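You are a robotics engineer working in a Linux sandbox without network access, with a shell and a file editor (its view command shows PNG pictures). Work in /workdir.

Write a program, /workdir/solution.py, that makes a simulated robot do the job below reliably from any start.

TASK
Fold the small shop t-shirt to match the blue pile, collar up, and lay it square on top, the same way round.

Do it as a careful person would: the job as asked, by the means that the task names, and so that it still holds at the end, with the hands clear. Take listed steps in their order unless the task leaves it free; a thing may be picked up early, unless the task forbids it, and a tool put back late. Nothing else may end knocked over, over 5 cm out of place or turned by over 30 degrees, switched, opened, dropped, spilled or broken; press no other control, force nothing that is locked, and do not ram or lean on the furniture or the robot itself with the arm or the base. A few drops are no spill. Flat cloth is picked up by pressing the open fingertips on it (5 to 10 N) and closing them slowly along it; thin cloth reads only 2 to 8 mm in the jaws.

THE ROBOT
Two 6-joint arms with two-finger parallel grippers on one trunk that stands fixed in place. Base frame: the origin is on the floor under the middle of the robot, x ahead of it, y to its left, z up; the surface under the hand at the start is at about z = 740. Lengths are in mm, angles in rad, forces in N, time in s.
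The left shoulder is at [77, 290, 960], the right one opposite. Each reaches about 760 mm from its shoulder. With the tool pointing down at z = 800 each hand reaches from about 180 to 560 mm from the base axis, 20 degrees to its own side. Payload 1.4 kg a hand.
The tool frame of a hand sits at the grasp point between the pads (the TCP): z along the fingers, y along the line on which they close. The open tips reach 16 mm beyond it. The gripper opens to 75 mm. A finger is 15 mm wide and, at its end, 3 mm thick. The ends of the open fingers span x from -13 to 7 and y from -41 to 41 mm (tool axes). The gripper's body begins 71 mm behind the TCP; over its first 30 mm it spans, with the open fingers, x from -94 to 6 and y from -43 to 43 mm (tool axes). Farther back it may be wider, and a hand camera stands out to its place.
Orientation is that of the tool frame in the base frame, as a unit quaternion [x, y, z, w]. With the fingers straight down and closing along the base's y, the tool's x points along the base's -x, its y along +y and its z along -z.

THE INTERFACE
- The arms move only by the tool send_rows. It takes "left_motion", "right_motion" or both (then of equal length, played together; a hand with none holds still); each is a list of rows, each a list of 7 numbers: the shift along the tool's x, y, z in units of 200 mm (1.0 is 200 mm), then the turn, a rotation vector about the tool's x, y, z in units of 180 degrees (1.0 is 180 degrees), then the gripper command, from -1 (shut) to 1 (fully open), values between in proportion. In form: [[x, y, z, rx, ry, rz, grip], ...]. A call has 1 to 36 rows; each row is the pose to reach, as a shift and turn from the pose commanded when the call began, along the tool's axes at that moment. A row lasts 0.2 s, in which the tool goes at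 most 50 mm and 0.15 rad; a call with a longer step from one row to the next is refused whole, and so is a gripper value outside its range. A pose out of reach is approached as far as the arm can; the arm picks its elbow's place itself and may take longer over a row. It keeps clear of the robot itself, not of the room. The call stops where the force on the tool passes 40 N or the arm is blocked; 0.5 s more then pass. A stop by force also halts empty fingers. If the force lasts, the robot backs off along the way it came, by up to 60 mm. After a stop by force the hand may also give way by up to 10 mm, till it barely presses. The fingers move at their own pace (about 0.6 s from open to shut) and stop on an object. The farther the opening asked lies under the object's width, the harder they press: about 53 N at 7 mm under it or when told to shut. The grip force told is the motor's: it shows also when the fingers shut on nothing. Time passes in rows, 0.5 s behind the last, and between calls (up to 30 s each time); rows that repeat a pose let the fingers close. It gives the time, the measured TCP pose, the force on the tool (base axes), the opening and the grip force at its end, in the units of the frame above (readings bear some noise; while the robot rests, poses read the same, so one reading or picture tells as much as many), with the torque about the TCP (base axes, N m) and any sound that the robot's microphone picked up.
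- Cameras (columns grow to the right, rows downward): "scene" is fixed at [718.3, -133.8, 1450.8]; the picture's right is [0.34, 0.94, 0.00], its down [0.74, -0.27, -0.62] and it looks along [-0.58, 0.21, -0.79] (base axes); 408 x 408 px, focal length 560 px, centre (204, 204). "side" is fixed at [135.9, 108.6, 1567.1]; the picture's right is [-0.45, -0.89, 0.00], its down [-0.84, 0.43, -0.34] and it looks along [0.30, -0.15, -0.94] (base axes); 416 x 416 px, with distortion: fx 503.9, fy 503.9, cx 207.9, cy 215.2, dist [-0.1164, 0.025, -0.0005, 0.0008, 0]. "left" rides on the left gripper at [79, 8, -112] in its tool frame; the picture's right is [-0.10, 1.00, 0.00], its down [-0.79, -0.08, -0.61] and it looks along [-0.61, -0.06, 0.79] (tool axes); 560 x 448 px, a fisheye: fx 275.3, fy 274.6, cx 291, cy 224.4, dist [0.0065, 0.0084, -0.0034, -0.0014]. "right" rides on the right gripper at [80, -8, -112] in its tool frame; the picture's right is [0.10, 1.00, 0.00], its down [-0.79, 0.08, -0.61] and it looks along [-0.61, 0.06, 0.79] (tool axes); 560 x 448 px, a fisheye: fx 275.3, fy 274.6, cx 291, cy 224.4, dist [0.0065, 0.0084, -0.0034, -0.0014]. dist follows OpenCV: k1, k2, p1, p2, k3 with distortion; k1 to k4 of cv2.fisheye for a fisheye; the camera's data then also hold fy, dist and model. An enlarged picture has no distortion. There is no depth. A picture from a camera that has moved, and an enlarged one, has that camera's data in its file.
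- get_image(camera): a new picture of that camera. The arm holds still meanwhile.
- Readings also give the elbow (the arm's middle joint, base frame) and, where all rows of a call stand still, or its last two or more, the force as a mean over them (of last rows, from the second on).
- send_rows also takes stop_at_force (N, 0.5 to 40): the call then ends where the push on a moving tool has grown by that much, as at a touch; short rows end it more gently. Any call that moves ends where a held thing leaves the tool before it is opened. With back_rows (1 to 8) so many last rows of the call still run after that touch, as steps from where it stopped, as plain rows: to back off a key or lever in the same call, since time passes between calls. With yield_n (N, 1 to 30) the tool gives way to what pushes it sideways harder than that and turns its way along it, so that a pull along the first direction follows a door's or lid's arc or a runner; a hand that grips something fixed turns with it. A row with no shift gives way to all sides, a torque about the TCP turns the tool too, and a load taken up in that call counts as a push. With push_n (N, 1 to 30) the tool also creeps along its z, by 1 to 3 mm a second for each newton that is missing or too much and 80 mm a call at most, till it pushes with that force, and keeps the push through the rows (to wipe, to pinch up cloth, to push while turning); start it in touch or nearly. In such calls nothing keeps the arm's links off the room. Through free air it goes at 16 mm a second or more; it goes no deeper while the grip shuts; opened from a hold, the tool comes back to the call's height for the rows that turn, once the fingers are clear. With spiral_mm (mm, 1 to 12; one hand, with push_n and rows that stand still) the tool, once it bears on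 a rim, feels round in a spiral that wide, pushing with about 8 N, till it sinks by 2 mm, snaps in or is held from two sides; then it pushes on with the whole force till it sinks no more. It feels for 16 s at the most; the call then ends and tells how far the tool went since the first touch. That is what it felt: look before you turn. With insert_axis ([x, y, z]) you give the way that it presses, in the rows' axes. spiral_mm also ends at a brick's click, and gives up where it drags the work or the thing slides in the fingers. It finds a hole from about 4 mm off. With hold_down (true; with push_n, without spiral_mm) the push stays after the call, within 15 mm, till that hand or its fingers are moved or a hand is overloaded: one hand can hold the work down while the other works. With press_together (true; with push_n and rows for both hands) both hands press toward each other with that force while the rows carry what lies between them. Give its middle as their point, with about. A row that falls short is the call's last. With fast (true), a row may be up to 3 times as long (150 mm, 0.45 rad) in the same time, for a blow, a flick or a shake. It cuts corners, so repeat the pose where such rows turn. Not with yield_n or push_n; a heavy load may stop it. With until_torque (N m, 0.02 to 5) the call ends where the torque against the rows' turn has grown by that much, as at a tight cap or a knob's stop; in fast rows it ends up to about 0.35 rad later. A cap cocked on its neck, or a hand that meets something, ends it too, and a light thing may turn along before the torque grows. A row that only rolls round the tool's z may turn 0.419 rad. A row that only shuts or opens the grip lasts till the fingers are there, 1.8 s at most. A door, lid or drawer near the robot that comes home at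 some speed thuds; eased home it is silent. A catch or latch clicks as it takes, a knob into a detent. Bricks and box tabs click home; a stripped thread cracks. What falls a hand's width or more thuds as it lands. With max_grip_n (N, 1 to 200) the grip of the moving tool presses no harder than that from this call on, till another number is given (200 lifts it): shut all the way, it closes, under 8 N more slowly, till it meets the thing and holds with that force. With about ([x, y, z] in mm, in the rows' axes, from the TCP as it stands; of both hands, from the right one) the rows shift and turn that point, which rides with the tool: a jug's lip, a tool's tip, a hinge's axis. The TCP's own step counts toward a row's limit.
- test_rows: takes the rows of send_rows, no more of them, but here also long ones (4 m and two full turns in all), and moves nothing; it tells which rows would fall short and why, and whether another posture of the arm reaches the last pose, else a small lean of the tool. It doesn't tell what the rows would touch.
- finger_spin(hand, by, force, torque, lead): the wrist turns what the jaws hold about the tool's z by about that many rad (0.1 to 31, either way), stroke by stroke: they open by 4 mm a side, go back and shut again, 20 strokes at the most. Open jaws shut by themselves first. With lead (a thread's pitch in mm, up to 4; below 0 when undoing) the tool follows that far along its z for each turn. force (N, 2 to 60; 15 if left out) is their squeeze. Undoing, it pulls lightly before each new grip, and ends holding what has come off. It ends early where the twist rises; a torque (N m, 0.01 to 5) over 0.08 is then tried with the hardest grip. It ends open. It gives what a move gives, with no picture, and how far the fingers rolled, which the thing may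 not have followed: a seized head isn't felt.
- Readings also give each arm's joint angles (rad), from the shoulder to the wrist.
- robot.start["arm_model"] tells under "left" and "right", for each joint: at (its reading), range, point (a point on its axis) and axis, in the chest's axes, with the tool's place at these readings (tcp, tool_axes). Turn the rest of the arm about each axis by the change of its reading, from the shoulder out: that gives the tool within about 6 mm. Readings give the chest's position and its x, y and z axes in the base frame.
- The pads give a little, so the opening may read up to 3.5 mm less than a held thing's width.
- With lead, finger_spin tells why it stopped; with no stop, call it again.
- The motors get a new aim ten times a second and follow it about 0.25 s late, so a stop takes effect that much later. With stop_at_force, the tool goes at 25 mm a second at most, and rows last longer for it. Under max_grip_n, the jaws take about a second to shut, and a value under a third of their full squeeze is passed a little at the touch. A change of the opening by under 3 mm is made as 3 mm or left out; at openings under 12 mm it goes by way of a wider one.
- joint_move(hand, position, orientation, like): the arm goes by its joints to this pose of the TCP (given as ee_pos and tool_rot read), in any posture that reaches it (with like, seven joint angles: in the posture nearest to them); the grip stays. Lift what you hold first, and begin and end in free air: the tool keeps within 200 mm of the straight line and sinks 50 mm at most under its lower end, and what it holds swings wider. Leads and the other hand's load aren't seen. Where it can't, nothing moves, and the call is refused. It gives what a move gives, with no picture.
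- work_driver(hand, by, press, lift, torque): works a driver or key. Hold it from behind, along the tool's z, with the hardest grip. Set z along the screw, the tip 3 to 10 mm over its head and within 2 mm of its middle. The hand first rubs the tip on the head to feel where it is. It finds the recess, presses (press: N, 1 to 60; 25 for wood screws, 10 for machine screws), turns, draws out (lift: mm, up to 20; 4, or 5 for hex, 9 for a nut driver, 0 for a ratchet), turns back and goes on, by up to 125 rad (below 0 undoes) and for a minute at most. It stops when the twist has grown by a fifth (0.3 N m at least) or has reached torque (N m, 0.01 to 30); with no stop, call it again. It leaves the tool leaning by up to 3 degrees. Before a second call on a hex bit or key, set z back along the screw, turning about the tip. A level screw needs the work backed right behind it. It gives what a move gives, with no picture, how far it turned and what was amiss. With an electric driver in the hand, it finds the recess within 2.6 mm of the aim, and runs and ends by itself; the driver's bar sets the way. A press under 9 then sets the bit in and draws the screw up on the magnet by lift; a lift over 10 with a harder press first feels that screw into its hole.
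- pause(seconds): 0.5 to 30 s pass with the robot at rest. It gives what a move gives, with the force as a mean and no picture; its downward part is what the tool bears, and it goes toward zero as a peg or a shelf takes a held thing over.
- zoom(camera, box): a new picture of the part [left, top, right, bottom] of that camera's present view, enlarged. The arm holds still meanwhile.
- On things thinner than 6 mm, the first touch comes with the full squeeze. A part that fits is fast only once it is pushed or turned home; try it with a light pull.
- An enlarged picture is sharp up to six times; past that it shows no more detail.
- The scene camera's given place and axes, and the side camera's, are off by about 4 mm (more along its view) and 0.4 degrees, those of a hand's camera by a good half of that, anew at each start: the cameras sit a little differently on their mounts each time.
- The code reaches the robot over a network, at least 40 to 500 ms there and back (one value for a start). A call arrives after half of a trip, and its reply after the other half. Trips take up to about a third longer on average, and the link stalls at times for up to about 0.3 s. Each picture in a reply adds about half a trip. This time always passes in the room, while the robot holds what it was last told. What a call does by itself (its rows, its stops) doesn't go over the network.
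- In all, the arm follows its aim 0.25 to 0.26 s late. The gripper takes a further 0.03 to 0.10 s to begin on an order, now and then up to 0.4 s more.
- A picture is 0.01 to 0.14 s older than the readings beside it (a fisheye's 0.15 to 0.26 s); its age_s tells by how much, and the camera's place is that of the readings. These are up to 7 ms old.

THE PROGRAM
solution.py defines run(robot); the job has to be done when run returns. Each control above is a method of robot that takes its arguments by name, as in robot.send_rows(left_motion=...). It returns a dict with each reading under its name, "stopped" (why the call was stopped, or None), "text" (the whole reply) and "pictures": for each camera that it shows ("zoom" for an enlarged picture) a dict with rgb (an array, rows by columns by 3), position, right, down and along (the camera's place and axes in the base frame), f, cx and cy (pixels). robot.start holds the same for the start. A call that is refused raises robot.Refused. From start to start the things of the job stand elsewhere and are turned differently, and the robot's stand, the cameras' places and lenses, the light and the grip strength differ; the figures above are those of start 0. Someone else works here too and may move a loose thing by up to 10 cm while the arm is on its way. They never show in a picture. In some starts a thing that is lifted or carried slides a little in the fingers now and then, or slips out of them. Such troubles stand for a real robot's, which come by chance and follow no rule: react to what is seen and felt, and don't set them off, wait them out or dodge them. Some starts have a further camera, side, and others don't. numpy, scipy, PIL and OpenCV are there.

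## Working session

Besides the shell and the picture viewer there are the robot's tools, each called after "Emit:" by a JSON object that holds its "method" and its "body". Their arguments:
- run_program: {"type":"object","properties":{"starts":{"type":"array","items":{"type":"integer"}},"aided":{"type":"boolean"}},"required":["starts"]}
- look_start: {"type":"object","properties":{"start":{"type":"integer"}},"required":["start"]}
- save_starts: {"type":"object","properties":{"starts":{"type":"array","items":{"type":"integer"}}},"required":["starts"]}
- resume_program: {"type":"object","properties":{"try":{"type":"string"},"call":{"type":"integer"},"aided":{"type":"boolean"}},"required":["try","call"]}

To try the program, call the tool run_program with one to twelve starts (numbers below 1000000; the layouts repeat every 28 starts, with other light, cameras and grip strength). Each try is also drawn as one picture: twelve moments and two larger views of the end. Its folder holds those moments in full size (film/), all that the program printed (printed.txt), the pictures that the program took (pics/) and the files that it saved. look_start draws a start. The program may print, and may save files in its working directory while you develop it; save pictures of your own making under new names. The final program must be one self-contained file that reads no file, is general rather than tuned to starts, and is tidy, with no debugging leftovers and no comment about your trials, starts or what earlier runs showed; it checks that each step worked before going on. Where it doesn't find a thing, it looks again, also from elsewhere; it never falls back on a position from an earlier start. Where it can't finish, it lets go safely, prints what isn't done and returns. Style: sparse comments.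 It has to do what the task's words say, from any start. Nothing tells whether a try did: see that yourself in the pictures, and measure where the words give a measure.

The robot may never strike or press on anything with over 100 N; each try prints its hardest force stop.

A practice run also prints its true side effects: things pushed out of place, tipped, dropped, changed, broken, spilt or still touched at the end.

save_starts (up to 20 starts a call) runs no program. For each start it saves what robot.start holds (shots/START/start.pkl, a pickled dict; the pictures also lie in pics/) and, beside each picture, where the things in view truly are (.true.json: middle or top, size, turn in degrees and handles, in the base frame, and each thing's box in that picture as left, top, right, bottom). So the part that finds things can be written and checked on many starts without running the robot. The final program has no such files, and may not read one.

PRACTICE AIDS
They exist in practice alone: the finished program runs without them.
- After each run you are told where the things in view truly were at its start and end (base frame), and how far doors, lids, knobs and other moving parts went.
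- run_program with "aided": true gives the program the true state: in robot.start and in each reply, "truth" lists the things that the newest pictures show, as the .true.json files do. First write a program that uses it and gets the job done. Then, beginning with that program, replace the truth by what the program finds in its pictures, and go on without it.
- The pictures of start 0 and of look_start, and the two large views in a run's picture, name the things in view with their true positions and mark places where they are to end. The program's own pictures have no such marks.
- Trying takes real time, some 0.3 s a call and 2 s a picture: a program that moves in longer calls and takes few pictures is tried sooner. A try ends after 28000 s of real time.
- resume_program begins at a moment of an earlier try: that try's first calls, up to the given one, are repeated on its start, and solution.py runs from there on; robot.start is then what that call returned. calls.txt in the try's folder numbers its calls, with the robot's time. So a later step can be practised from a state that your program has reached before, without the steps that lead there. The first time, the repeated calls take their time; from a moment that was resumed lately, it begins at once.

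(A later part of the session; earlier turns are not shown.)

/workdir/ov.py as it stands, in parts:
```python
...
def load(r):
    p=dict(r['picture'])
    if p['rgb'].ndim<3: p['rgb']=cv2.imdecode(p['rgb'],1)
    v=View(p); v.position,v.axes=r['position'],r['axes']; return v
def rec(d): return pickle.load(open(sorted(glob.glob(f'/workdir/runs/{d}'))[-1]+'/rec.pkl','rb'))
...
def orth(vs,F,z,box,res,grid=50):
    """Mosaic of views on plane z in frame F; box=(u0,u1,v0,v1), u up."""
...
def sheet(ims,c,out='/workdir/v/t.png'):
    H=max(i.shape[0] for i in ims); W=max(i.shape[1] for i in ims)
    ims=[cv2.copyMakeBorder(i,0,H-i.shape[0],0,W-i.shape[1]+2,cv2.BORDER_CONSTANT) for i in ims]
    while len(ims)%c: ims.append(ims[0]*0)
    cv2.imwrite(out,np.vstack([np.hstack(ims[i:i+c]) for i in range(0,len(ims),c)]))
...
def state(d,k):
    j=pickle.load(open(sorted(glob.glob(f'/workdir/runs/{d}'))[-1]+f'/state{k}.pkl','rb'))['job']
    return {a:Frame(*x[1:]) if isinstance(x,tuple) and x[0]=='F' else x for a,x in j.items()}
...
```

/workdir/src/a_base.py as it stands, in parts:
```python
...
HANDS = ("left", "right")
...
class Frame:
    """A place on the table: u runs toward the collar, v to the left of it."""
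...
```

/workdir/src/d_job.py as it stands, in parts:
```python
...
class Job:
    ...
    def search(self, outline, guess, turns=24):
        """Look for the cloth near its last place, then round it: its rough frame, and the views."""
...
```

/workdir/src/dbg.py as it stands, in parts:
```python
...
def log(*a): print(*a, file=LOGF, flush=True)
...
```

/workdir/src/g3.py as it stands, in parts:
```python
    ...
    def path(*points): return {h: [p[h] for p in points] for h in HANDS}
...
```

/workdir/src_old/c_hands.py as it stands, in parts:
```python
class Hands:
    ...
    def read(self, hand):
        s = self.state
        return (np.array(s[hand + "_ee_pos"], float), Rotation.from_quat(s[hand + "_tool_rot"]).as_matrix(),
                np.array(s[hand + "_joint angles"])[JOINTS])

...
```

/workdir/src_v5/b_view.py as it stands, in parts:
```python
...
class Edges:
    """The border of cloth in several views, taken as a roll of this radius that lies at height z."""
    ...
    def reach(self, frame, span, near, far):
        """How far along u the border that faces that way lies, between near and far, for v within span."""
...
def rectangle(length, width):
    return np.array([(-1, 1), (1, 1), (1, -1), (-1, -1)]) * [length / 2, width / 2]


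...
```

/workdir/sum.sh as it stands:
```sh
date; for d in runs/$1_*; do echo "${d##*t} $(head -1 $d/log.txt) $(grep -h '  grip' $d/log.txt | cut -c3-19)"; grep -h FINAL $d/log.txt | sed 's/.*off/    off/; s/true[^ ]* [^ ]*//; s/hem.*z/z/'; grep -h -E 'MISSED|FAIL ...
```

Emit:
{"method": "run_program", "body": {"starts": [560,562,563,565,576,578,579,581,582,583,586,587], "aided": true}}

```text
start 560: the program ran to its end; ended at 355 s after 239 calls; force stops 0; side effects: none; picture: runs/058_start560/film.png
truly, at the start (base frame, mm): small shop t-shirt middle [484.0, 31.0, 742.0], its own corners (two of the hem, then the upper outer ends) [[255.0, -188.0, 742.0], [200.0, 172.0, 743.0], [568.0, 322.0, 743.0], [651.0, -221.0, 743.0]], the middle of its top edge [705.0, 65.0, 742.0], 100% lying open; folded blue t-shirt middle [320.0, -361.0, 771.0], turned -67.0 degrees; folded blue t-shirt middle [327.0, -352.0, 750.0], turned -69.0 degrees
truly, at the end (base frame, mm): small shop t-shirt middle [309.0, -369.0, 796.0], its own corners (two of the hem, then the upper outer ends) [[402.0, -279.0, 792.0], [401.0, -344.0, 791.0], [294.0, -390.0, 796.0], [326.0, -339.0, 786.0]], the middle of its top edge [416.0, -347.0, 797.0], 27% lying open; folded blue t-shirt middle [320.0, -365.0, 771.0], turned -66.0 degrees; folded blue t-shirt middle [327.0, -352.0, 750.0], turned -69.0 degrees; red pack middle [413.0, 820.0, 751.0], turned 0.0 degrees

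start 562: the program ran to its end; ended at 376 s after 241 calls; force stops 0; side effects: none; picture: runs/058_start562/film.png
truly, at the start (base frame, mm): small shop t-shirt middle [491.0, 87.0, 742.0], its own corners (two of the hem, then the upper outer ends) [[321.0, -181.0, 742.0], [182.0, 156.0, 743.0], [503.0, 389.0, 743.0], [714.0, -118.0, 743.0]], the middle of its top edge [698.0, 172.0, 742.0], 100% lying open; folded blue t-shirt middle [336.0, -332.0, 771.0], turned -64.0 degrees; folded blue t-shirt middle [343.0, -324.0, 750.0], turned -67.0 degrees
truly, at the end (base frame, mm): small shop t-shirt middle [321.0, -332.0, 795.0], its own corners (two of the hem, then the upper outer ends) [[398.0, -249.0, 793.0], [413.0, -311.0, 794.0], [381.0, -389.0, 803.0], [349.0, -355.0, 806.0]], the middle of its top edge [412.0, -279.0, 791.0], 26% lying open; folded blue t-shirt middle [336.0, -332.0, 771.0], turned -64.0 degrees; folded blue t-shirt middle [343.0, -324.0, 750.0], turned -67.0 degrees

start 563: the program ran to its end; ended at 375 s after 260 calls; force stops 0; side effects: none; picture: runs/058_start563/film.png
truly, at the start (base frame, mm): small shop t-shirt middle [555.0, 155.0, 742.0], its own corners (two of the hem, then the upper outer ends) [[289.0, -19.0, 742.0], [302.0, 346.0, 743.0], [691.0, 425.0, 743.0], [673.0, -124.0, 743.0]], the middle of its top edge [779.0, 147.0, 742.0], 100% lying open; folded blue t-shirt middle [462.0, -398.0, 771.0], turned -114.0 degrees
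truly, at the end (base frame, mm): small shop t-shirt middle [462.0, -401.0, 795.0], its own corners (two of the hem, then the upper outer ends) [[586.0, -422.0, 789.0], [532.0, -509.0, 789.0], [477.0, -396.0, 786.0], [517.0, -339.0, 790.0]], the middle of its top edge [559.0, -452.0, 797.0], 27% lying open; folded blue t-shirt middle [462.0, -398.0, 771.0], turned -114.0 degrees; folded blue t-shirt middle [472.0, -394.0, 750.0], turned -117.0 degrees

start 565: the program ran to its end; ended at 342 s after 237 calls; force stops 0; side effects: none; picture: runs/058_start565/film.png
truly, at the start (base frame, mm): small shop t-shirt middle [461.0, 80.0, 742.0], its own corners (two of the hem, then the upper outer ends) [[216.0, -122.0, 742.0], [188.0, 241.0, 743.0], [566.0, 363.0, 743.0], [609.0, -184.0, 743.0]], the middle of its top edge [684.0, 98.0, 742.0], 100% lying open; folded blue t-shirt middle [371.0, -360.0, 771.0], turned -81.0 degrees; folded blue t-shirt middle [382.0, -348.0, 750.0], turned -84.0 degrees
truly, at the end (base frame, mm): small shop t-shirt middle [356.0, -370.0, 795.0], its own corners (two of the hem, then the upper outer ends) [[463.0, -309.0, 794.0], [432.0, -364.0, 783.0], [374.0, -345.0, 786.0], [362.0, -383.0, 802.0]], the middle of its top edge [464.0, -350.0, 792.0], 26% lying open; folded blue t-shirt middle [370.0, -362.0, 771.0], turned -81.0 degrees; folded blue t-shirt middle [382.0, -348.0, 750.0], turned -84.0 degrees

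start 576: the program ran to its end; ended at 434 s after 257 calls; force stops 0; side effects: none; picture: runs/058_start576/film.png
truly, at the start (base frame, mm): small shop t-shirt middle [537.0, 105.0, 742.0], its own corners (two of the hem, then the upper outer ends) [[312.0, -119.0, 742.0], [250.0, 241.0, 743.0], [616.0, 397.0, 743.0], [708.0, -144.0, 743.0]], the middle of its top edge [758.0, 143.0, 742.0], 100% lying open; folded blue t-shirt middle [440.0, -367.0, 771.0], turned -98.0 degrees; folded blue t-shirt middle [449.0, -371.0, 750.0], turned -101.0 degrees
truly, at the end (base frame, mm): small shop t-shirt middle [432.0, -369.0, 795.0], its own corners (two of the hem, then the upper outer ends) [[563.0, -314.0, 792.0], [519.0, -414.0, 783.0], [487.0, -390.0, 795.0], [446.0, -391.0, 791.0]], the middle of its top edge [532.0, -384.0, 791.0], 28% lying open; folded blue t-shirt middle [440.0, -367.0, 771.0], turned -98.0 degrees; folded blue t-shirt middle [449.0, -371.0, 750.0], turned -101.0 degrees

start 578: the program ran to its end; ended at 370 s after 254 calls; force stops 0; side effects: none; picture: runs/058_start578/film.png
truly, at the start (base frame, mm): small shop t-shirt middle [459.0, 113.0, 742.0], its own corners (two of the hem, then the upper outer ends) [[189.0, -53.0, 742.0], [211.0, 311.0, 743.0], [602.0, 380.0, 743.0], [569.0, -168.0, 743.0]], the middle of its top edge [683.0, 100.0, 742.0], 100% lying open; folded blue t-shirt middle [316.0, -448.0, 771.0], turned -77.0 degrees; folded blue t-shirt middle [326.0, -435.0, 750.0], turned -80.0 degrees
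truly, at the end (base frame, mm): small shop t-shirt middle [302.0, -452.0, 794.0], its own corners (two of the hem, then the upper outer ends) [[397.0, -379.0, 793.0], [418.0, -457.0, 793.0], [345.0, -490.0, 795.0], [322.0, -471.0, 801.0]], the middle of its top edge [397.0, -431.0, 787.0], 28% lying open; folded blue t-shirt middle [316.0, -453.0, 771.0], turned -75.0 degrees; folded blue t-shirt middle [326.0, -435.0, 750.0], turned -80.0 degrees

start 579: the program ran to its end; ended at 439 s after 255 calls; force stops 0; side effects: none; picture: runs/058_start579/film.png
truly, at the start (base frame, mm): small shop t-shirt middle [547.0, 82.0, 742.0], its own corners (two of the hem, then the upper outer ends) [[301.0, -119.0, 742.0], [275.0, 245.0, 743.0], [653.0, 365.0, 743.0], [694.0, -183.0, 743.0]], the middle of its top edge [770.0, 98.0, 742.0], 100% lying open
truly, at the end (base frame, mm): small shop t-shirt middle [533.0, -435.0, 794.0], its own corners (two of the hem, then the upper outer ends) [[671.0, -410.0, 792.0], [598.0, -515.0, 783.0], [549.0, -501.0, 795.0], [573.0, -363.0, 790.0]], the middle of its top edge [625.0, -493.0, 787.0], 29% lying open; folded blue t-shirt middle [532.0, -442.0, 771.0], turned -109.0 degrees; folded blue t-shirt middle [544.0, -434.0, 750.0], turned -110.0 degrees

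start 581: the program ran to its end; ended at 452 s after 252 calls; force stops 0; side effects: none; picture: runs/058_start581/film.png
truly, at the start (base frame, mm): small shop t-shirt middle [520.0, 116.0, 742.0], its own corners (two of the hem, then the upper outer ends) [[341.0, -146.0, 742.0], [213.0, 196.0, 743.0], [543.0, 418.0, 743.0], [735.0, -96.0, 743.0]], the middle of its top edge [730.0, 195.0, 742.0], 100% lying open; folded blue t-shirt middle [332.0, -329.0, 771.0], turned -84.0 degrees; folded blue t-shirt middle [344.0, -320.0, 750.0], turned -86.0 degrees
truly, at the end (base frame, mm): small shop t-shirt middle [324.0, -337.0, 795.0], its own corners (two of the hem, then the upper outer ends) [[427.0, -252.0, 793.0], [418.0, -330.0, 792.0], [364.0, -315.0, 795.0], [346.0, -359.0, 809.0]], the middle of its top edge [427.0, -322.0, 788.0], 27% lying open; folded blue t-shirt middle [332.0, -329.0, 771.0], turned -84.0 degrees; folded blue t-shirt middle [344.0, -320.0, 750.0], turned -86.0 degrees

start 582: the program ran to its end; ended at 423 s after 256 calls; force stops 0; side effects: none; picture: runs/058_start582/film.png
truly, at the start (base frame, mm): small shop t-shirt middle [483.0, -17.0, 742.0], its own corners (two of the hem, then the upper outer ends) [[321.0, -290.0, 742.0], [172.0, 43.0, 743.0], [487.0, 285.0, 743.0], [711.0, -216.0, 743.0]], the middle of its top edge [688.0, 74.0, 742.0], 100% lying open; folded blue t-shirt middle [314.0, -455.0, 771.0], turned -109.0 degrees; folded blue t-shirt middle [324.0, -453.0, 750.0], turned -112.0 degrees
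truly, at the end (base frame, mm): small shop t-shirt middle [306.0, -463.0, 794.0], its own corners (two of the hem, then the upper outer ends) [[421.0, -436.0, 791.0], [387.0, -546.0, 784.0], [339.0, -449.0, 788.0], [313.0, -474.0, 798.0]], the middle of its top edge [399.0, -515.0, 783.0], 28% lying open; folded blue t-shirt middle [313.0, -458.0, 771.0], turned -109.0 degrees; folded blue t-shirt middle [324.0, -453.0, 750.0], turned -112.0 degrees; red pack middle [413.0, 770.0, 751.0], turned 0.0 degrees
failed see that it lies square Failed(Missed('the shirt does not lie square on the pile'))

start 583: the program ran to its end; ended at 435 s after 258 calls; force stops 0; side effects: none; picture: runs/058_start583/film.png
truly, at the start (base frame, mm): small shop t-shirt middle [479.0, -91.0, 742.0], its own corners (two of the hem, then the upper outer ends) [[255.0, -316.0, 742.0], [191.0, 43.0, 743.0], [556.0, 201.0, 743.0], [652.0, -340.0, 743.0]], the middle of its top edge [699.0, -53.0, 742.0], 100% lying open; folded blue t-shirt middle [336.0, -504.0, 771.0], turned -74.0 degrees; folded blue t-shirt middle [345.0, -491.0, 750.0], turned -77.0 degrees
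truly, at the end (base frame, mm): small shop t-shirt middle [337.0, -507.0, 796.0], its own corners (two of the hem, then the upper outer ends) [[439.0, -437.0, 794.0], [431.0, -505.0, 783.0], [352.0, -544.0, 800.0], [372.0, -460.0, 789.0]], the middle of its top edge [444.0, -484.0, 791.0], 27% lying open; folded blue t-shirt middle [336.0, -504.0, 771.0], turned -74.0 degrees; folded blue t-shirt middle [345.0, -491.0, 750.0], turned -77.0 degrees; red pack middle [413.0, 720.0, 751.0], turned 0.0 degrees; laptop charger middle [298.0, 815.0, 753.0], turned -90.0 degrees; blue mouse middle [383.0, 815.0, 754.0], turned -90.0 degrees

start 586: the program ran to its end; ended at 385 s after 244 calls; force stops 0; side effects: none; picture: runs/058_start586/film.png
truly, at the start (base frame, mm): small shop t-shirt middle [492.0, -45.0, 742.0], its own corners (two of the hem, then the upper outer ends) [[275.0, -277.0, 742.0], [200.0, 80.0, 743.0], [559.0, 250.0, 743.0], [673.0, -288.0, 743.0]], the middle of its top edge [711.0, 1.0, 742.0], 100% lying open; folded blue t-shirt middle [371.0, -593.0, 771.0], turned -107.0 degrees; folded blue t-shirt middle [381.0, -593.0, 750.0], turned -109.0 degrees
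truly, at the end (base frame, mm): small shop t-shirt middle [368.0, -590.0, 794.0], its own corners (two of the hem, then the upper outer ends) [[493.0, -591.0, 792.0], [461.0, -650.0, 789.0], [380.0, -583.0, 787.0], [385.0, -575.0, 786.0]], the middle of its top edge [473.0, -630.0, 795.0], 27% lying open; folded blue t-shirt middle [371.0, -594.0, 771.0], turned -107.0 degrees; folded blue t-shirt middle [381.0, -593.0, 750.0], turned -109.0 degrees; red pack middle [413.0, 720.0, 751.0], turned 0.0 degrees; laptop charger middle [298.0, 815.0, 753.0], turned -90.0 degrees; blue mouse middle [383.0, 815.0, 754.0], turned -90.0 degrees

start 587: the program ran to its end; ended at 369 s after 257 calls; force stops 0; side effects: none; picture: runs/058_start587/film.png
truly, at the start (base frame, mm): small shop t-shirt middle [554.0, 101.0, 742.0], its own corners (two of the hem, then the upper outer ends) [[314.0, -107.0, 742.0], [277.0, 256.0, 743.0], [652.0, 387.0, 743.0], [708.0, -159.0, 743.0]], the middle of its top edge [777.0, 124.0, 742.0], 100% lying open; folded blue t-shirt middle [510.0, -421.0, 771.0], turned -115.0 degrees; folded blue t-shirt middle [520.0, -416.0, 750.0], turned -118.0 degrees
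truly, at the end (base frame, mm): small shop t-shirt middle [509.0, -414.0, 795.0], its own corners (two of the hem, then the upper outer ends) [[614.0, -424.0, 791.0], [586.0, -516.0, 791.0], [537.0, -420.0, 787.0], [521.0, -455.0, 795.0]], the middle of its top edge [612.0, -451.0, 789.0], 27% lying open; folded blue t-shirt middle [510.0, -421.0, 771.0], turned -115.0 degrees; folded blue t-shirt middle [520.0, -416.0, 750.0], turned -118.0 degrees
```

```bash
cd /workdir && sh sum.sh 058; python3 st.py 058 end; cp v/t.png v/a.png; python3 st.py 058 packet; cp v/t.png v/b.png
```

```text
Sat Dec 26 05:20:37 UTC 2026
560 base grip [-58. -67.] 
    off [-10.   4.] turn 2 u -123..117 v -95..111  size 218x192 neck [104. -30.] z 796 top 824
562 base grip [-58. -68.] 
    off [-10.   7.] turn 5 u -115..105 v -100..116  size 209x196 neck [101.  -2.] z 795 top 830
563 base grip [ 19. -65.] 
    off [10. -1.] turn -5 u -99..126 v -116..109  size 209x207 neck [101.   0.] z 795 top 822
565 base grip [-33. -70.] 
    off [-15.  -6.] turn 4 u -130..103 v -111..103  size 207x198 neck [109.  -5.] z 795 top 825
576 base grip [  3. -68.] 
    off [-3.  1.] turn 1 u -119..110 v -111..117  size 211x218 neck [97. -7.] z 795 top 822
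578 base grip [-44. -68.] 
    off [-10.   6.] turn 2 u -118..110 v -102..120  size 209x211 neck [94. -8.] z 794 top 820
579 base grip [ 18. -72.] 
    off [2. 8.] turn -3 u -104..117 v -116..123  size 208x228 neck [104. -20.] z 794 top 815
581 base grip [-26. -62.] 
    off [-4. -2.] turn 9 u -123..105 v -121..120  size 216x210 neck [ 98. -16.] z 795 top 824
582 base grip [ -6. -67.] 
    off [ 0. -2.] turn -0 u -105..106 v -120..117  size 210x216 neck [100. -24.] z 794 top 831
  MISSED the shirt does not lie square on the pile
  MISSED the shirt's print does not lie over the pile's
  MISSED the shirt does not lie square on the pile
FAILED Traceback (most recent call last):
583 base grip [-34. -59.] 
    off [ 2. -2.] turn -1 u -110..126 v -108..100  size 217x201 neck [108.  -7.] z 796 top 825
586 base grip [ 10. -62.] 
    off [0. 3.] turn -2 u -112..116 v -104..110  size 216x207 neck [108.  -4.] z 794 top 817
587 base grip [ 24. -77.] 
    off [5. 7.] turn 2 u -118..111 v -97..116  size 198x209 neck [100.   6.] z 795 top 824
```

View /workdir/v/a.png

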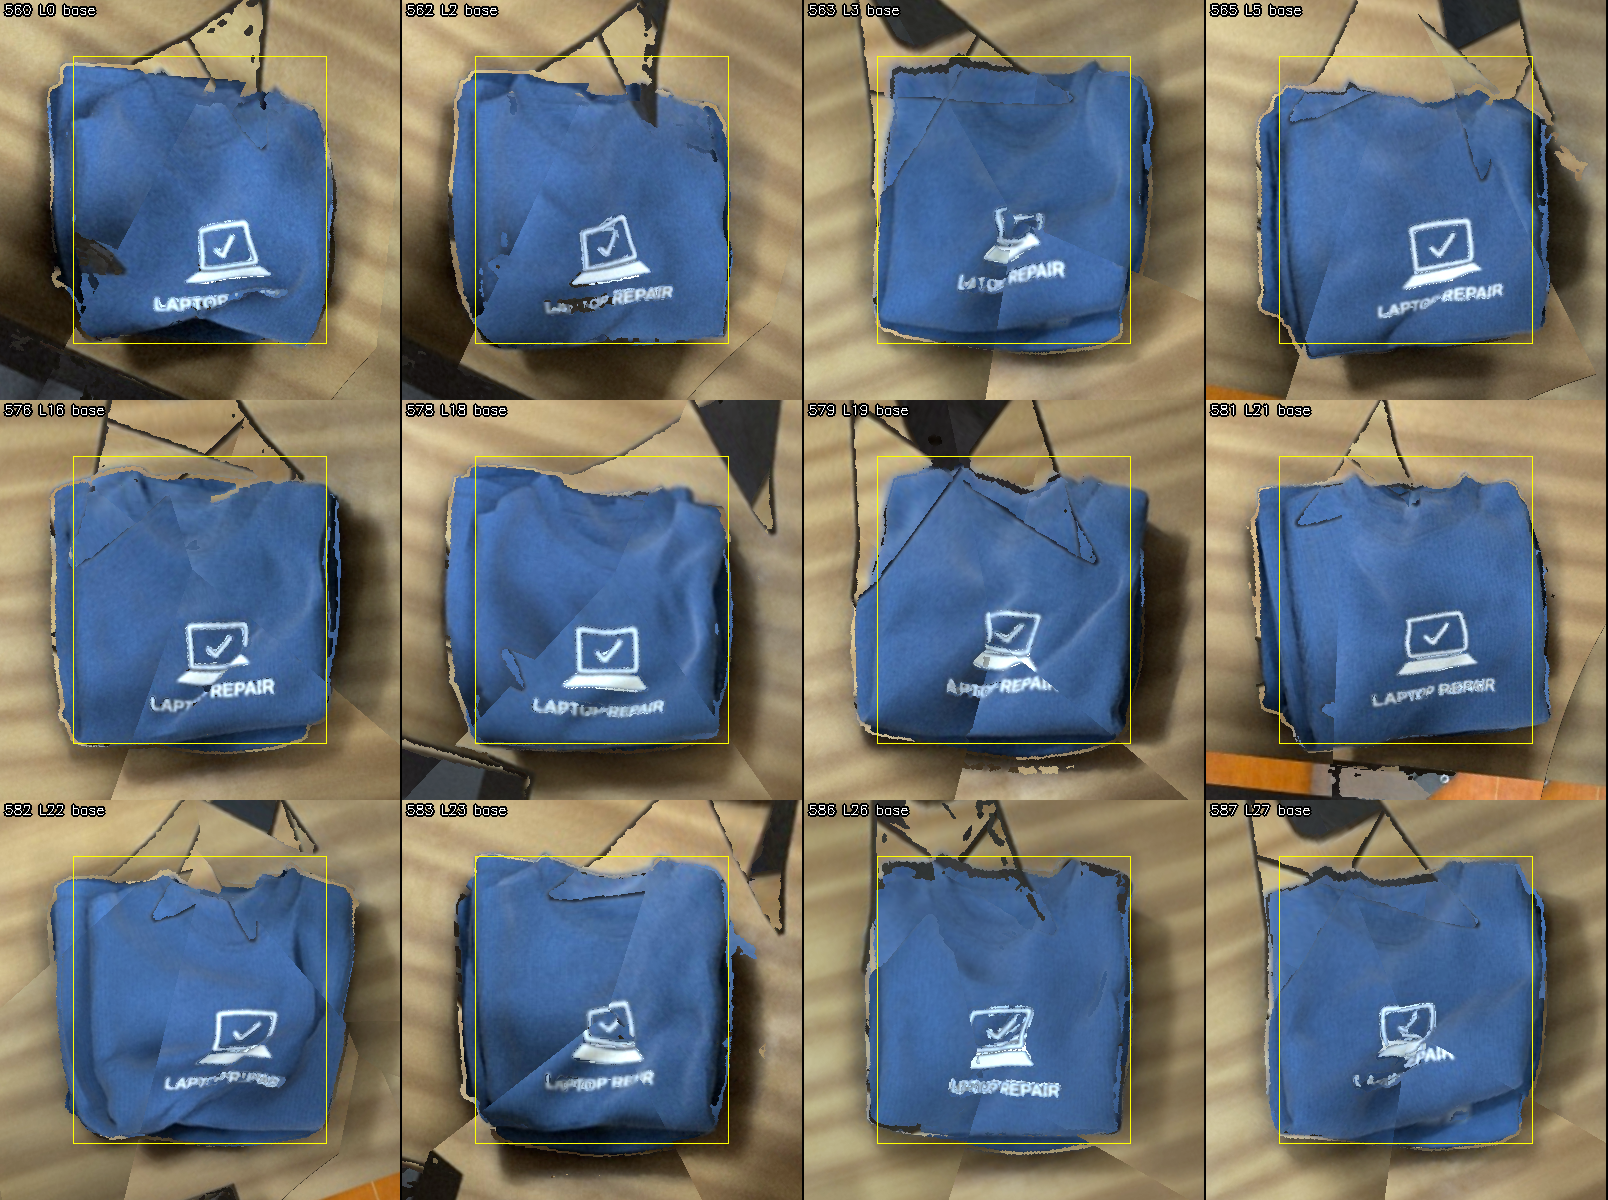

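View /workdir/v/b.png

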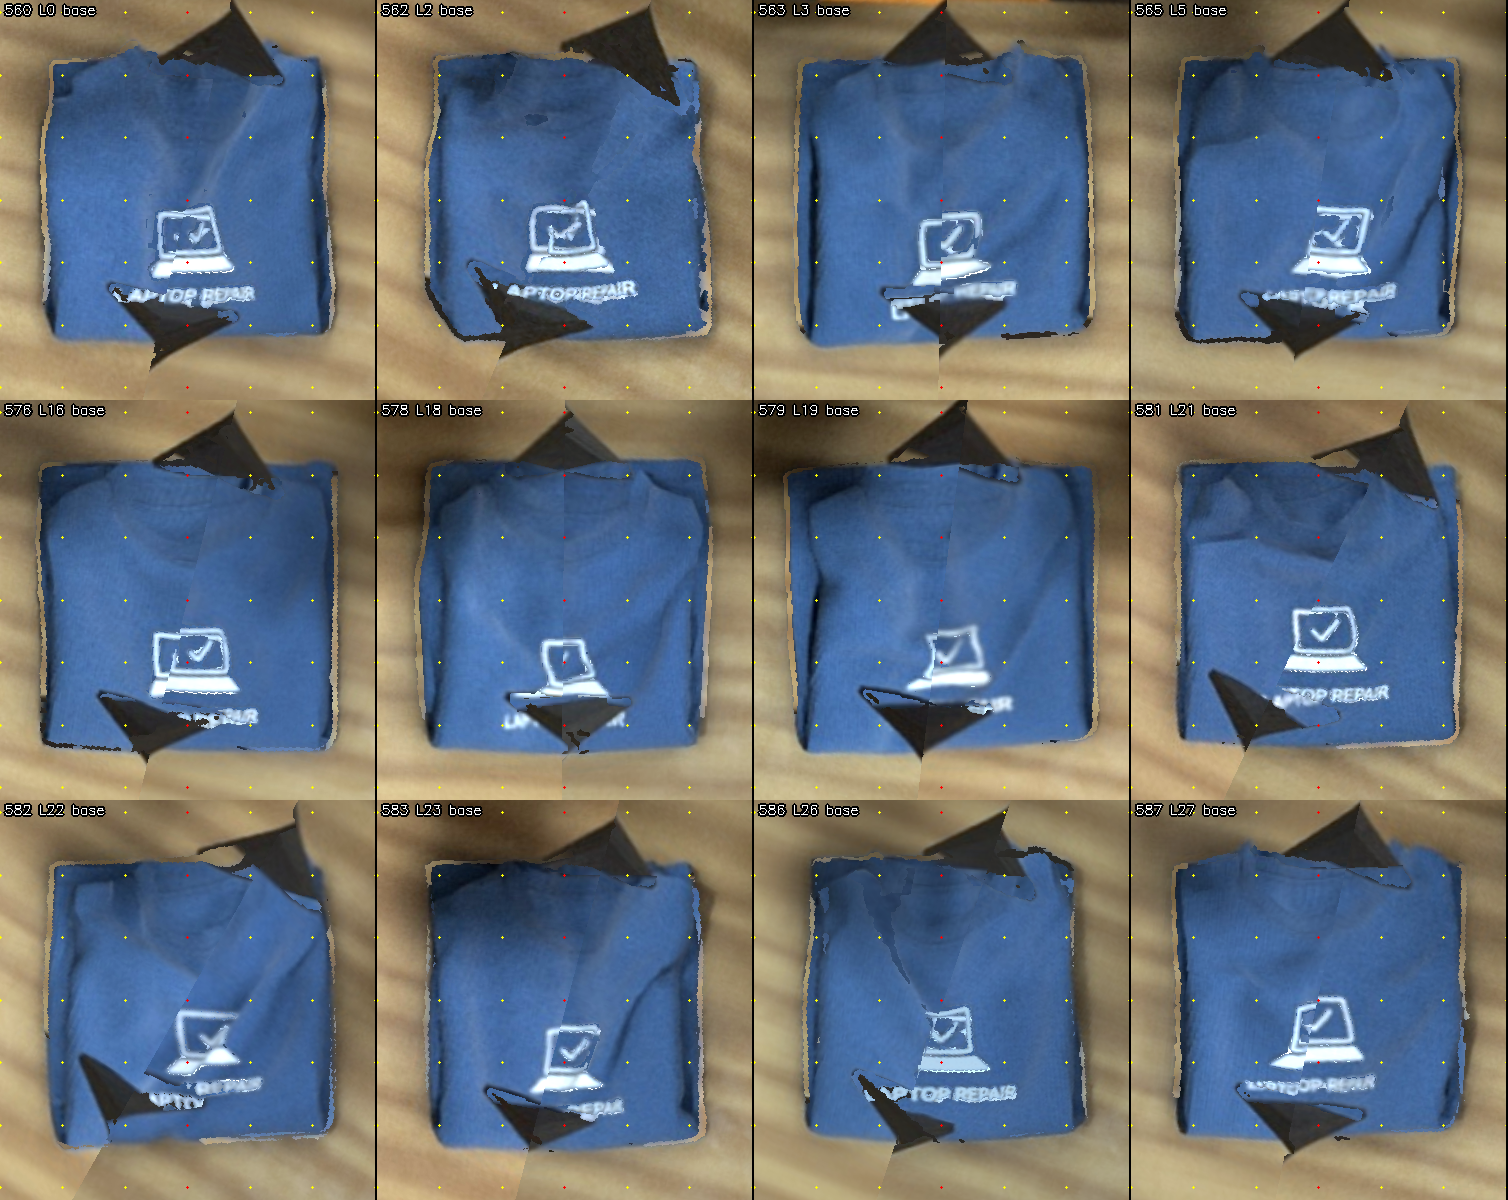

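```bash
cd /workdir && cat > tab2.py <<'E'
import re,glob,sys,numpy as np
np.set_printoptions(precision=0,suppress=True,linewidth=200)
rows=[]
for run in sys.argv[1:]:
  for d in sorted(glob.glob(f'runs/{run}_*')):
    t=open(d+'/log.txt').read()
    m=re.findall(r'size (\d+)x(\d+) neck \[([^\]]*)\] hem \[([^\]]*)\] z \d+ top (\d+)',t)
    if 'FINAL' not in t: continue
    def f(x): 
        n=np.array(x[2].split(),float); h=np.array(x[3].split(),float); return [int(x[0]),int(x[1]),n[0]-(h[0]+h[2])/2,n[1],int(x[4])]
    g=re.findall(r'grip \[ *(-?\d+)\.? +(-?\d+)',t)[-1]
    o=re.search(r'off \[ *(-?\d+)\.? +(-?\d+)\.?\] turn (-?\d+)',t).groups()
    fit=re.findall(r'packet pic\d+ \S+ \[ *([\d.]+) +([\d.]+) *\]',t)
    r=np.r_[f(m[0]),f(m[-3]),f(m[-1]),np.array(g,float),np.array(o,float),np.array(fit[0],float),np.array(fit[-1],float)]; rows.append(r)
    print(d[-3:],r[:5],r[5:10],r[10:15],r[15:17],r[17:20],r[20:])
r=np.mean(rows,0); print('avg',r[:5],r[5:10],r[10:15],r[15:17],r[17:20],r[20:])
r=np.std(rows,0); print('std',r[:5],r[5:10],r[10:15],r[15:17],r[17:20],r[20:])
E
echo "len wid neck-hem neckv top: first | turned | end | grip | off | fits"; python3 tab2.py 058; python3 tab2.py 054 | grep -v -E '548|559|avg|std'
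python3 - <<'E'
from ov import *
ims=[]
for n in ('576','583','586','579'):
    d=f'058_start{n}'; R=[r for r in rec(d) if r['tag']=='8']; p=R[-1]['truth']['pile1']; F=Frame(p['centre'],p['yaw']+90)
    im=orth([load(r) for r in R],F,775,(-150,150,-150,150),.7,0)
    cv2.rectangle(im,(int((150-107.5)/.7),int((150-122)/.7)),(int((150+107.5)/.7),int((150+122)/.7)),(0,255,255),1); ims.append(im)
sheet(ims,4)
E
```

```text
len wid neck-hem neckv top: first | turned | end | grip | off | fits
560 [223. 205.   0. -12. 778.] [224. 202.   2.  -2. 778.] [218. 192.  -3. -30. 824.] [-58. -67.] [-10.   4.   2.] [232. 214. 232. 218.]
562 [219. 197.  10.   2. 784.] [220. 187.  10.  12. 776.] [209. 196.   6.  -2. 830.] [-58. -68.] [-10.   7.   5.] [227. 208. 222. 216.]
563 [221. 213.  -7.  -5. 778.] [225. 211.  -7.  17. 776.] [209. 207.  -6.   0. 822.] [ 19. -65.] [10. -1. -5.] [231. 224. 231. 225.]
565 [224. 203.  -3.  -6. 777.] [227. 197.  -2.  18. 773.] [207. 198.  12.  -5. 825.] [-33. -70.] [-15.  -6.   4.] [231. 211. 230. 218.]
576 [232. 219. -16.  -1. 773.] [234. 212. -19.   5. 771.] [211. 218.  -6.  -7. 822.] [  3. -68.] [-3.  1.  1.] [237. 224. 236. 223.]
578 [234. 207. -18.  -6. 778.] [230. 207. -14. -17. 774.] [209. 211. -14.  -8. 820.] [-44. -68.] [-10.   6.   2.] [243. 217. 232. 220.]
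579 [223. 226. -17.  -4. 782.] [226. 225. -14. -20. 772.] [208. 228.   3. -20. 815.] [ 18. -72.] [ 2.  8. -3.] [234. 231. 236. 231.]
581 [222. 209. -12.   9. 782.] [224. 205. -12.   6. 774.] [216. 210.  -4. -16. 824.] [-26. -62.] [-4. -2.  9.] [229. 215. 230. 212.]
582 [221. 207.   4.  -7. 782.] [224. 205.   4.  -0. 775.] [210. 216.   4. -24. 831.] [ -6. -67.] [ 0. -2. -0.] [224. 218. 224. 220.]
583 [226. 199.  -4. -16. 783.] [225. 193.  -2.  -2. 776.] [217. 201.   6.  -7. 825.] [-34. -59.] [ 2. -2. -1.] [235. 206. 231. 204.]
586 [221. 200.   2.  -6. 780.] [224. 201.   1.  10. 776.] [216. 207.  -0.  -4. 817.] [ 10. -62.] [ 0.  3. -2.] [231. 208. 229. 207.]
587 [218. 209.   4.   0. 779.] [214. 215.   4.  17. 771.] [198. 209.   3.   6. 824.] [ 24. -77.] [5. 7. 2.] [233. 217. 227. 224.]
avg [224. 208.  -5.  -4. 780.] [225. 205.  -4.   4. 774.] [211. 208.  -0. -10. 823.] [-15. -67.] [-3.  2.  1.] [232. 216. 230. 218.]
std [5. 8. 9. 6. 3.] [ 5. 10.  9. 12.  2.] [ 5. 10.  7. 10.  4.] [29.  5.] [7. 4. 4.] [4. 7. 4. 7.]
536 [227. 201.   8.  -6. 776.] [229. 206.   6. -15. 779.] [215. 220.   7. -13. 815.] [ 12. -67.] [ 5. -1. -7.] [233. 211. 234. 216.]
538 [221. 212.   5.  -5. 777.] [225. 211.   6.   4. 774.] [213. 218.   6.  -1. 827.] [-12. -65.] [-5. -5. -1.] [234. 216. 235. 217.]
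541 [219. 197.  -4.  -2. 787.] [227. 194.  -5. -12. 783.] [207. 211.  -8. -11. 821.] [-25. -56.] [ 5.  7. -0.] [232. 206. 234. 211.]
542 [222. 216. -14.   6. 786.] [224. 212. -10.  17. 781.] [204. 211.   8.   0. 823.] [-29. -67.] [  3. -10.   0.] [233. 222. 232. 219.]
543 [220. 191.   1.  -5. 790.] [222. 188.   5.  12. 787.] [211. 200.   4.  -9. 829.] [-13. -64.] [  8. -10.  -3.] [233. 205. 231. 209.]
544 [227. 198.  -3.  -5. 780.] [229. 194.  -4.   7. 777.] [220. 201.  -4.  -4. 824.] [ -5. -57.] [-4. -6. -3.] [233. 204. 234. 204.]
545 [222. 211.  19.  -2. 777.] [218. 218.  17.  -6. 774.] [212. 218.   8. -24. 820.] [ -9. -62.] [-3. -8. -3.] [235. 219. 233. 220.]
549 [224. 209.  12. -11. 782.] [221. 209.  14.   2. 774.] [198. 218.  32. -10. 826.] [-25. -79.] [-3. -5. -5.] [234. 222. 232. 225.]
552 [224. 200.   9.   2. 777.] [211. 215.  16.   2. 772.] [219. 197.  14.   4. 827.] [-44. -63.] [-7. -3.  1.] [233. 210. 232. 217.]
557 [216. 205.   4.   1. 782.] [213. 204.   4.  13. 775.] [201. 220.   4.  -9. 822.] [ 25. -70.] [ 2.  0. -5.] [230. 215. 223. 218.]
```

View /workdir/v/t.png

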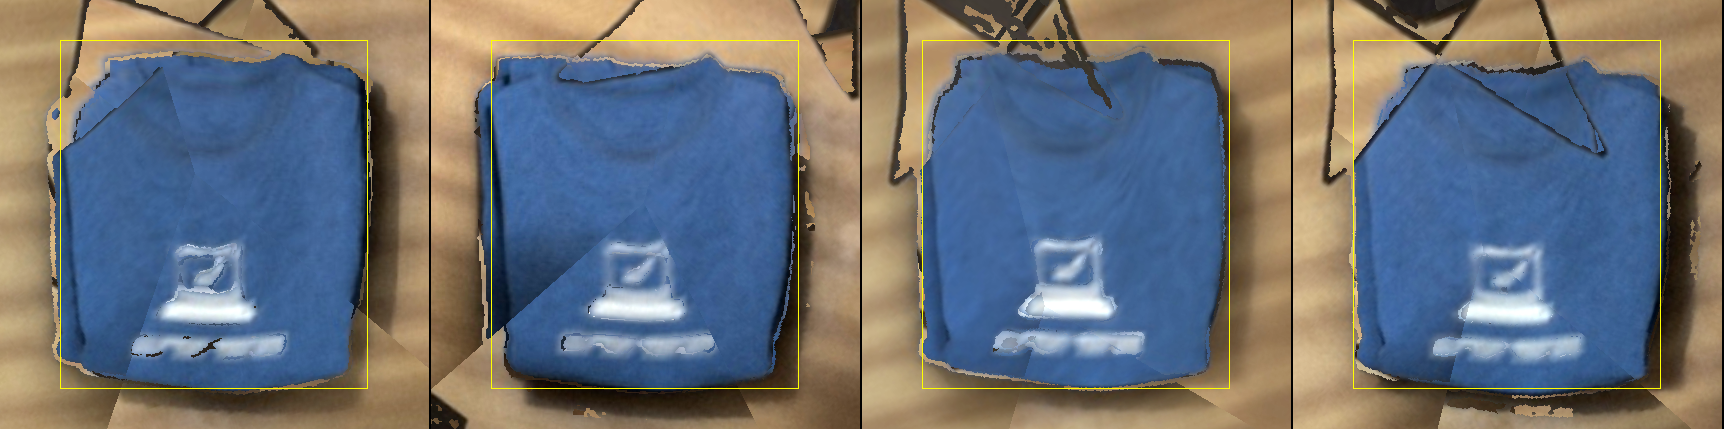

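```bash
cd /workdir && python3 - <<'E'
from ov import *
import re
for d in sorted(glob.glob('runs/058_*')+glob.glob('runs/054_*')):
    name=os.path.basename(d); R=pickle.load(open(d+'/rec.pkl','rb')); S=state(name,5)['shirt']
    vs=[load(r) for r in R if r['tag']=='5' and r['cam'] in HANDS][-2:]
    E=Edges(vs,radius=2); out=[]
    for u in (40,140,240,340,430):
        a=E.reach(Frame(S(u,0),S.angle+90),(-30,30),60,160); b=E.reach(Frame(S(u,0),S.angle-90),(-30,30),60,160); out.append(np.nan if None in (a,b) else a+b)
    t=open(d+'/log.txt').read(); tr=re.findall(r'truth \S+ \[([^\]]*)\]',t)[-1].split()
    print(name[-3:],'L%-2d'%(int(name[-3:])%28),'hem x %.0f'%S.origin[0],np.round(out),'hem v',tr[1],tr[3],'sleeve v',tr[5],tr[7],'fit',re.findall(r'packet pic\d+ \S+ \[ *([\d.]+) +([\d.]+) *\]',t)[0], re.findall(r'refit pic\d+ \((?:446|0), 0\).*(\[[^\]]*\])',t))
E
```

```text
536 L4  hem x 249 [200. 214. 216. 212. 210.] hem v -32. 16. sleeve v -43. 34. fit ('233.4', '211.4') ['[ 91. 103.]', '[104. 105.]', '[101. 102.]']
538 L6  hem x 215 [201. 211. 211. 207. 207.] hem v -32. 28. sleeve v -51. 25. fit ('233.7', '215.8') ['[101. 102.]', '[109. 111.]', '[107. 109.]']
541 L9  hem x 185 [195. 205. 206. 203. 198.] hem v -22. 14. sleeve v -50. 49. fit ('231.9', '205.8') ['[97. 94.]', '[104. 107.]', '[100. 101.]']
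542 L10 hem x 242 [206. 209. 212. 217. 213.] hem v -36. 33. sleeve v -48. 35. fit ('233.3', '221.6') ['[99. 96.]', '[110. 118.]', '[105. 108.]']
543 L11 hem x 181 [189. 192. 194. 193. 201.] hem v -18. 17. sleeve v -43. 33. fit ('233.3', '205.4') ['[98. 98.]', '[103. 103.]', '[102. 102.]']
544 L12 hem x 216 [193. 203. 208. 206. 211.] hem v -21. 20. sleeve v -45. 35. fit ('233.1', '203.7') ['[ 96. 101.]', '[102. 104.]', '[100.  99.]']
545 L13 hem x 235 [193. 210. 211. 211. 212.] hem v -27. 13. sleeve v -40. 30. fit ('234.8', '218.7') ['[103. 102.]', '[106. 107.]', '[106. 106.]']
548 L16 hem x 247 [ nan 226. 221.  nan  nan] hem v -36. 18. sleeve v -43. 24. fit ('234.5', '233.5') ['[ 94. 104.]', '[106. 113.]', '[105. 108.]']
549 L17 hem x 215 [201. 215. 214. 217.  nan] hem v -25. 37. sleeve v -36. 42. fit ('233.9', '222.5') ['[102. 100.]', '[109. 115.]', '[109. 111.]']
552 L20 hem x 201 [192. 203. 207. 204. 206.] hem v -24. 11. sleeve v -48. 31. fit ('232.7', '209.8') ['[97. 99.]', '[ 99. 106.]', '[ 99. 100.]']
557 L25 hem x 201 [194. 200. 203. 202. 212.] hem v -22. 17. sleeve v -45. 39. fit ('230.3', '214.8') ['[106.  98.]', '[101. 109.]', '[102. 103.]']
559 L27 hem x 261 [203. 211. 216. 215. 214.] hem v -24. 19. sleeve v -23. 25. fit ('216.4', '230.7') ['[105.  99.]', '[113. 117.]', '[106. 106.]']
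560 L0  hem x 217 [203. 210. 214. 207. 209.] hem v -25. 23. sleeve v -32. 24. fit ('232.2', '214.2') ['[ 93. 102.]', '[108. 110.]', '[101. 101.]']
562 L2  hem x 249 [195. 204. 208. 205. 206.] hem v -21. 17. sleeve v -46. 35. fit ('226.9', '208.2') ['[100.  98.]', '[101. 106.]', '[101. 103.]']
563 L3  hem x 263 [195. 210. 212. 210. 208.] hem v -21. 18. sleeve v -37. 26. fit ('231.3', '224.') ['[98. 96.]', '[115. 111.]', '[109. 109.]']
565 L5  hem x 195 [192. 204. 205. 203. 200.] hem v -20. 19. sleeve v -42. 37. fit ('230.7', '210.9') ['[ 81. 100.]', '[111. 106.]', '[105. 105.]']
576 L16 hem x 249 [200. 210. 215. 209. 212.] hem v -39. 18. sleeve v -50. 24. fit ('236.8', '223.7') ['[ 98. 104.]', '[111. 119.]', '[110. 112.]']
578 L18 hem x 159 [204. 206. 206. 203. 204.] hem v -26. 35. sleeve v -47. 38. fit ('242.7', '216.6') ['[95. 96.]', '[110. 112.]', '[108. 108.]']
579 L19 hem x 253 [215. 217. 220. 222. 213.] hem v -44. 29. sleeve v -32. 43. fit ('233.5', '230.9') ['[100. 103.]', '[119. 121.]', '[117. 117.]']
581 L21 hem x 254 [191. 199. 203. 198. 203.] hem v -25. 8. sleeve v -45. 20. fit ('229.1', '215.1') ['[95. 99.]', '[109. 110.]', '[108. 109.]']
582 L22 hem x 234 [211. 216. 217. 211. 209.] hem v -37. 34. sleeve v -55. 23. fit ('224.4', '217.5') ['[ 94. 104.]', '[105. 116.]', '[103. 108.]']
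583 L23 hem x 194 [189. 200. 203. 203. 198.] hem v -20. 15. sleeve v -51. 31. fit ('234.6', '205.6') ['[97. 99.]', '[105. 106.]', '[102. 103.]']
586 L26 hem x 236 [193. 202. 206. 205. 204.] hem v -20. 14. sleeve v -42. 33. fit ('231.3', '208.3') ['[98. 98.]', '[100. 106.]', '[100. 101.]']
587 L27 hem x 263 [218. 214. 213. 212. 211.] hem v -29. 48. sleeve v -37. 33. fit ('233.2', '217.') ['[97. 99.]', '[106. 115.]', '[107. 109.]']
```

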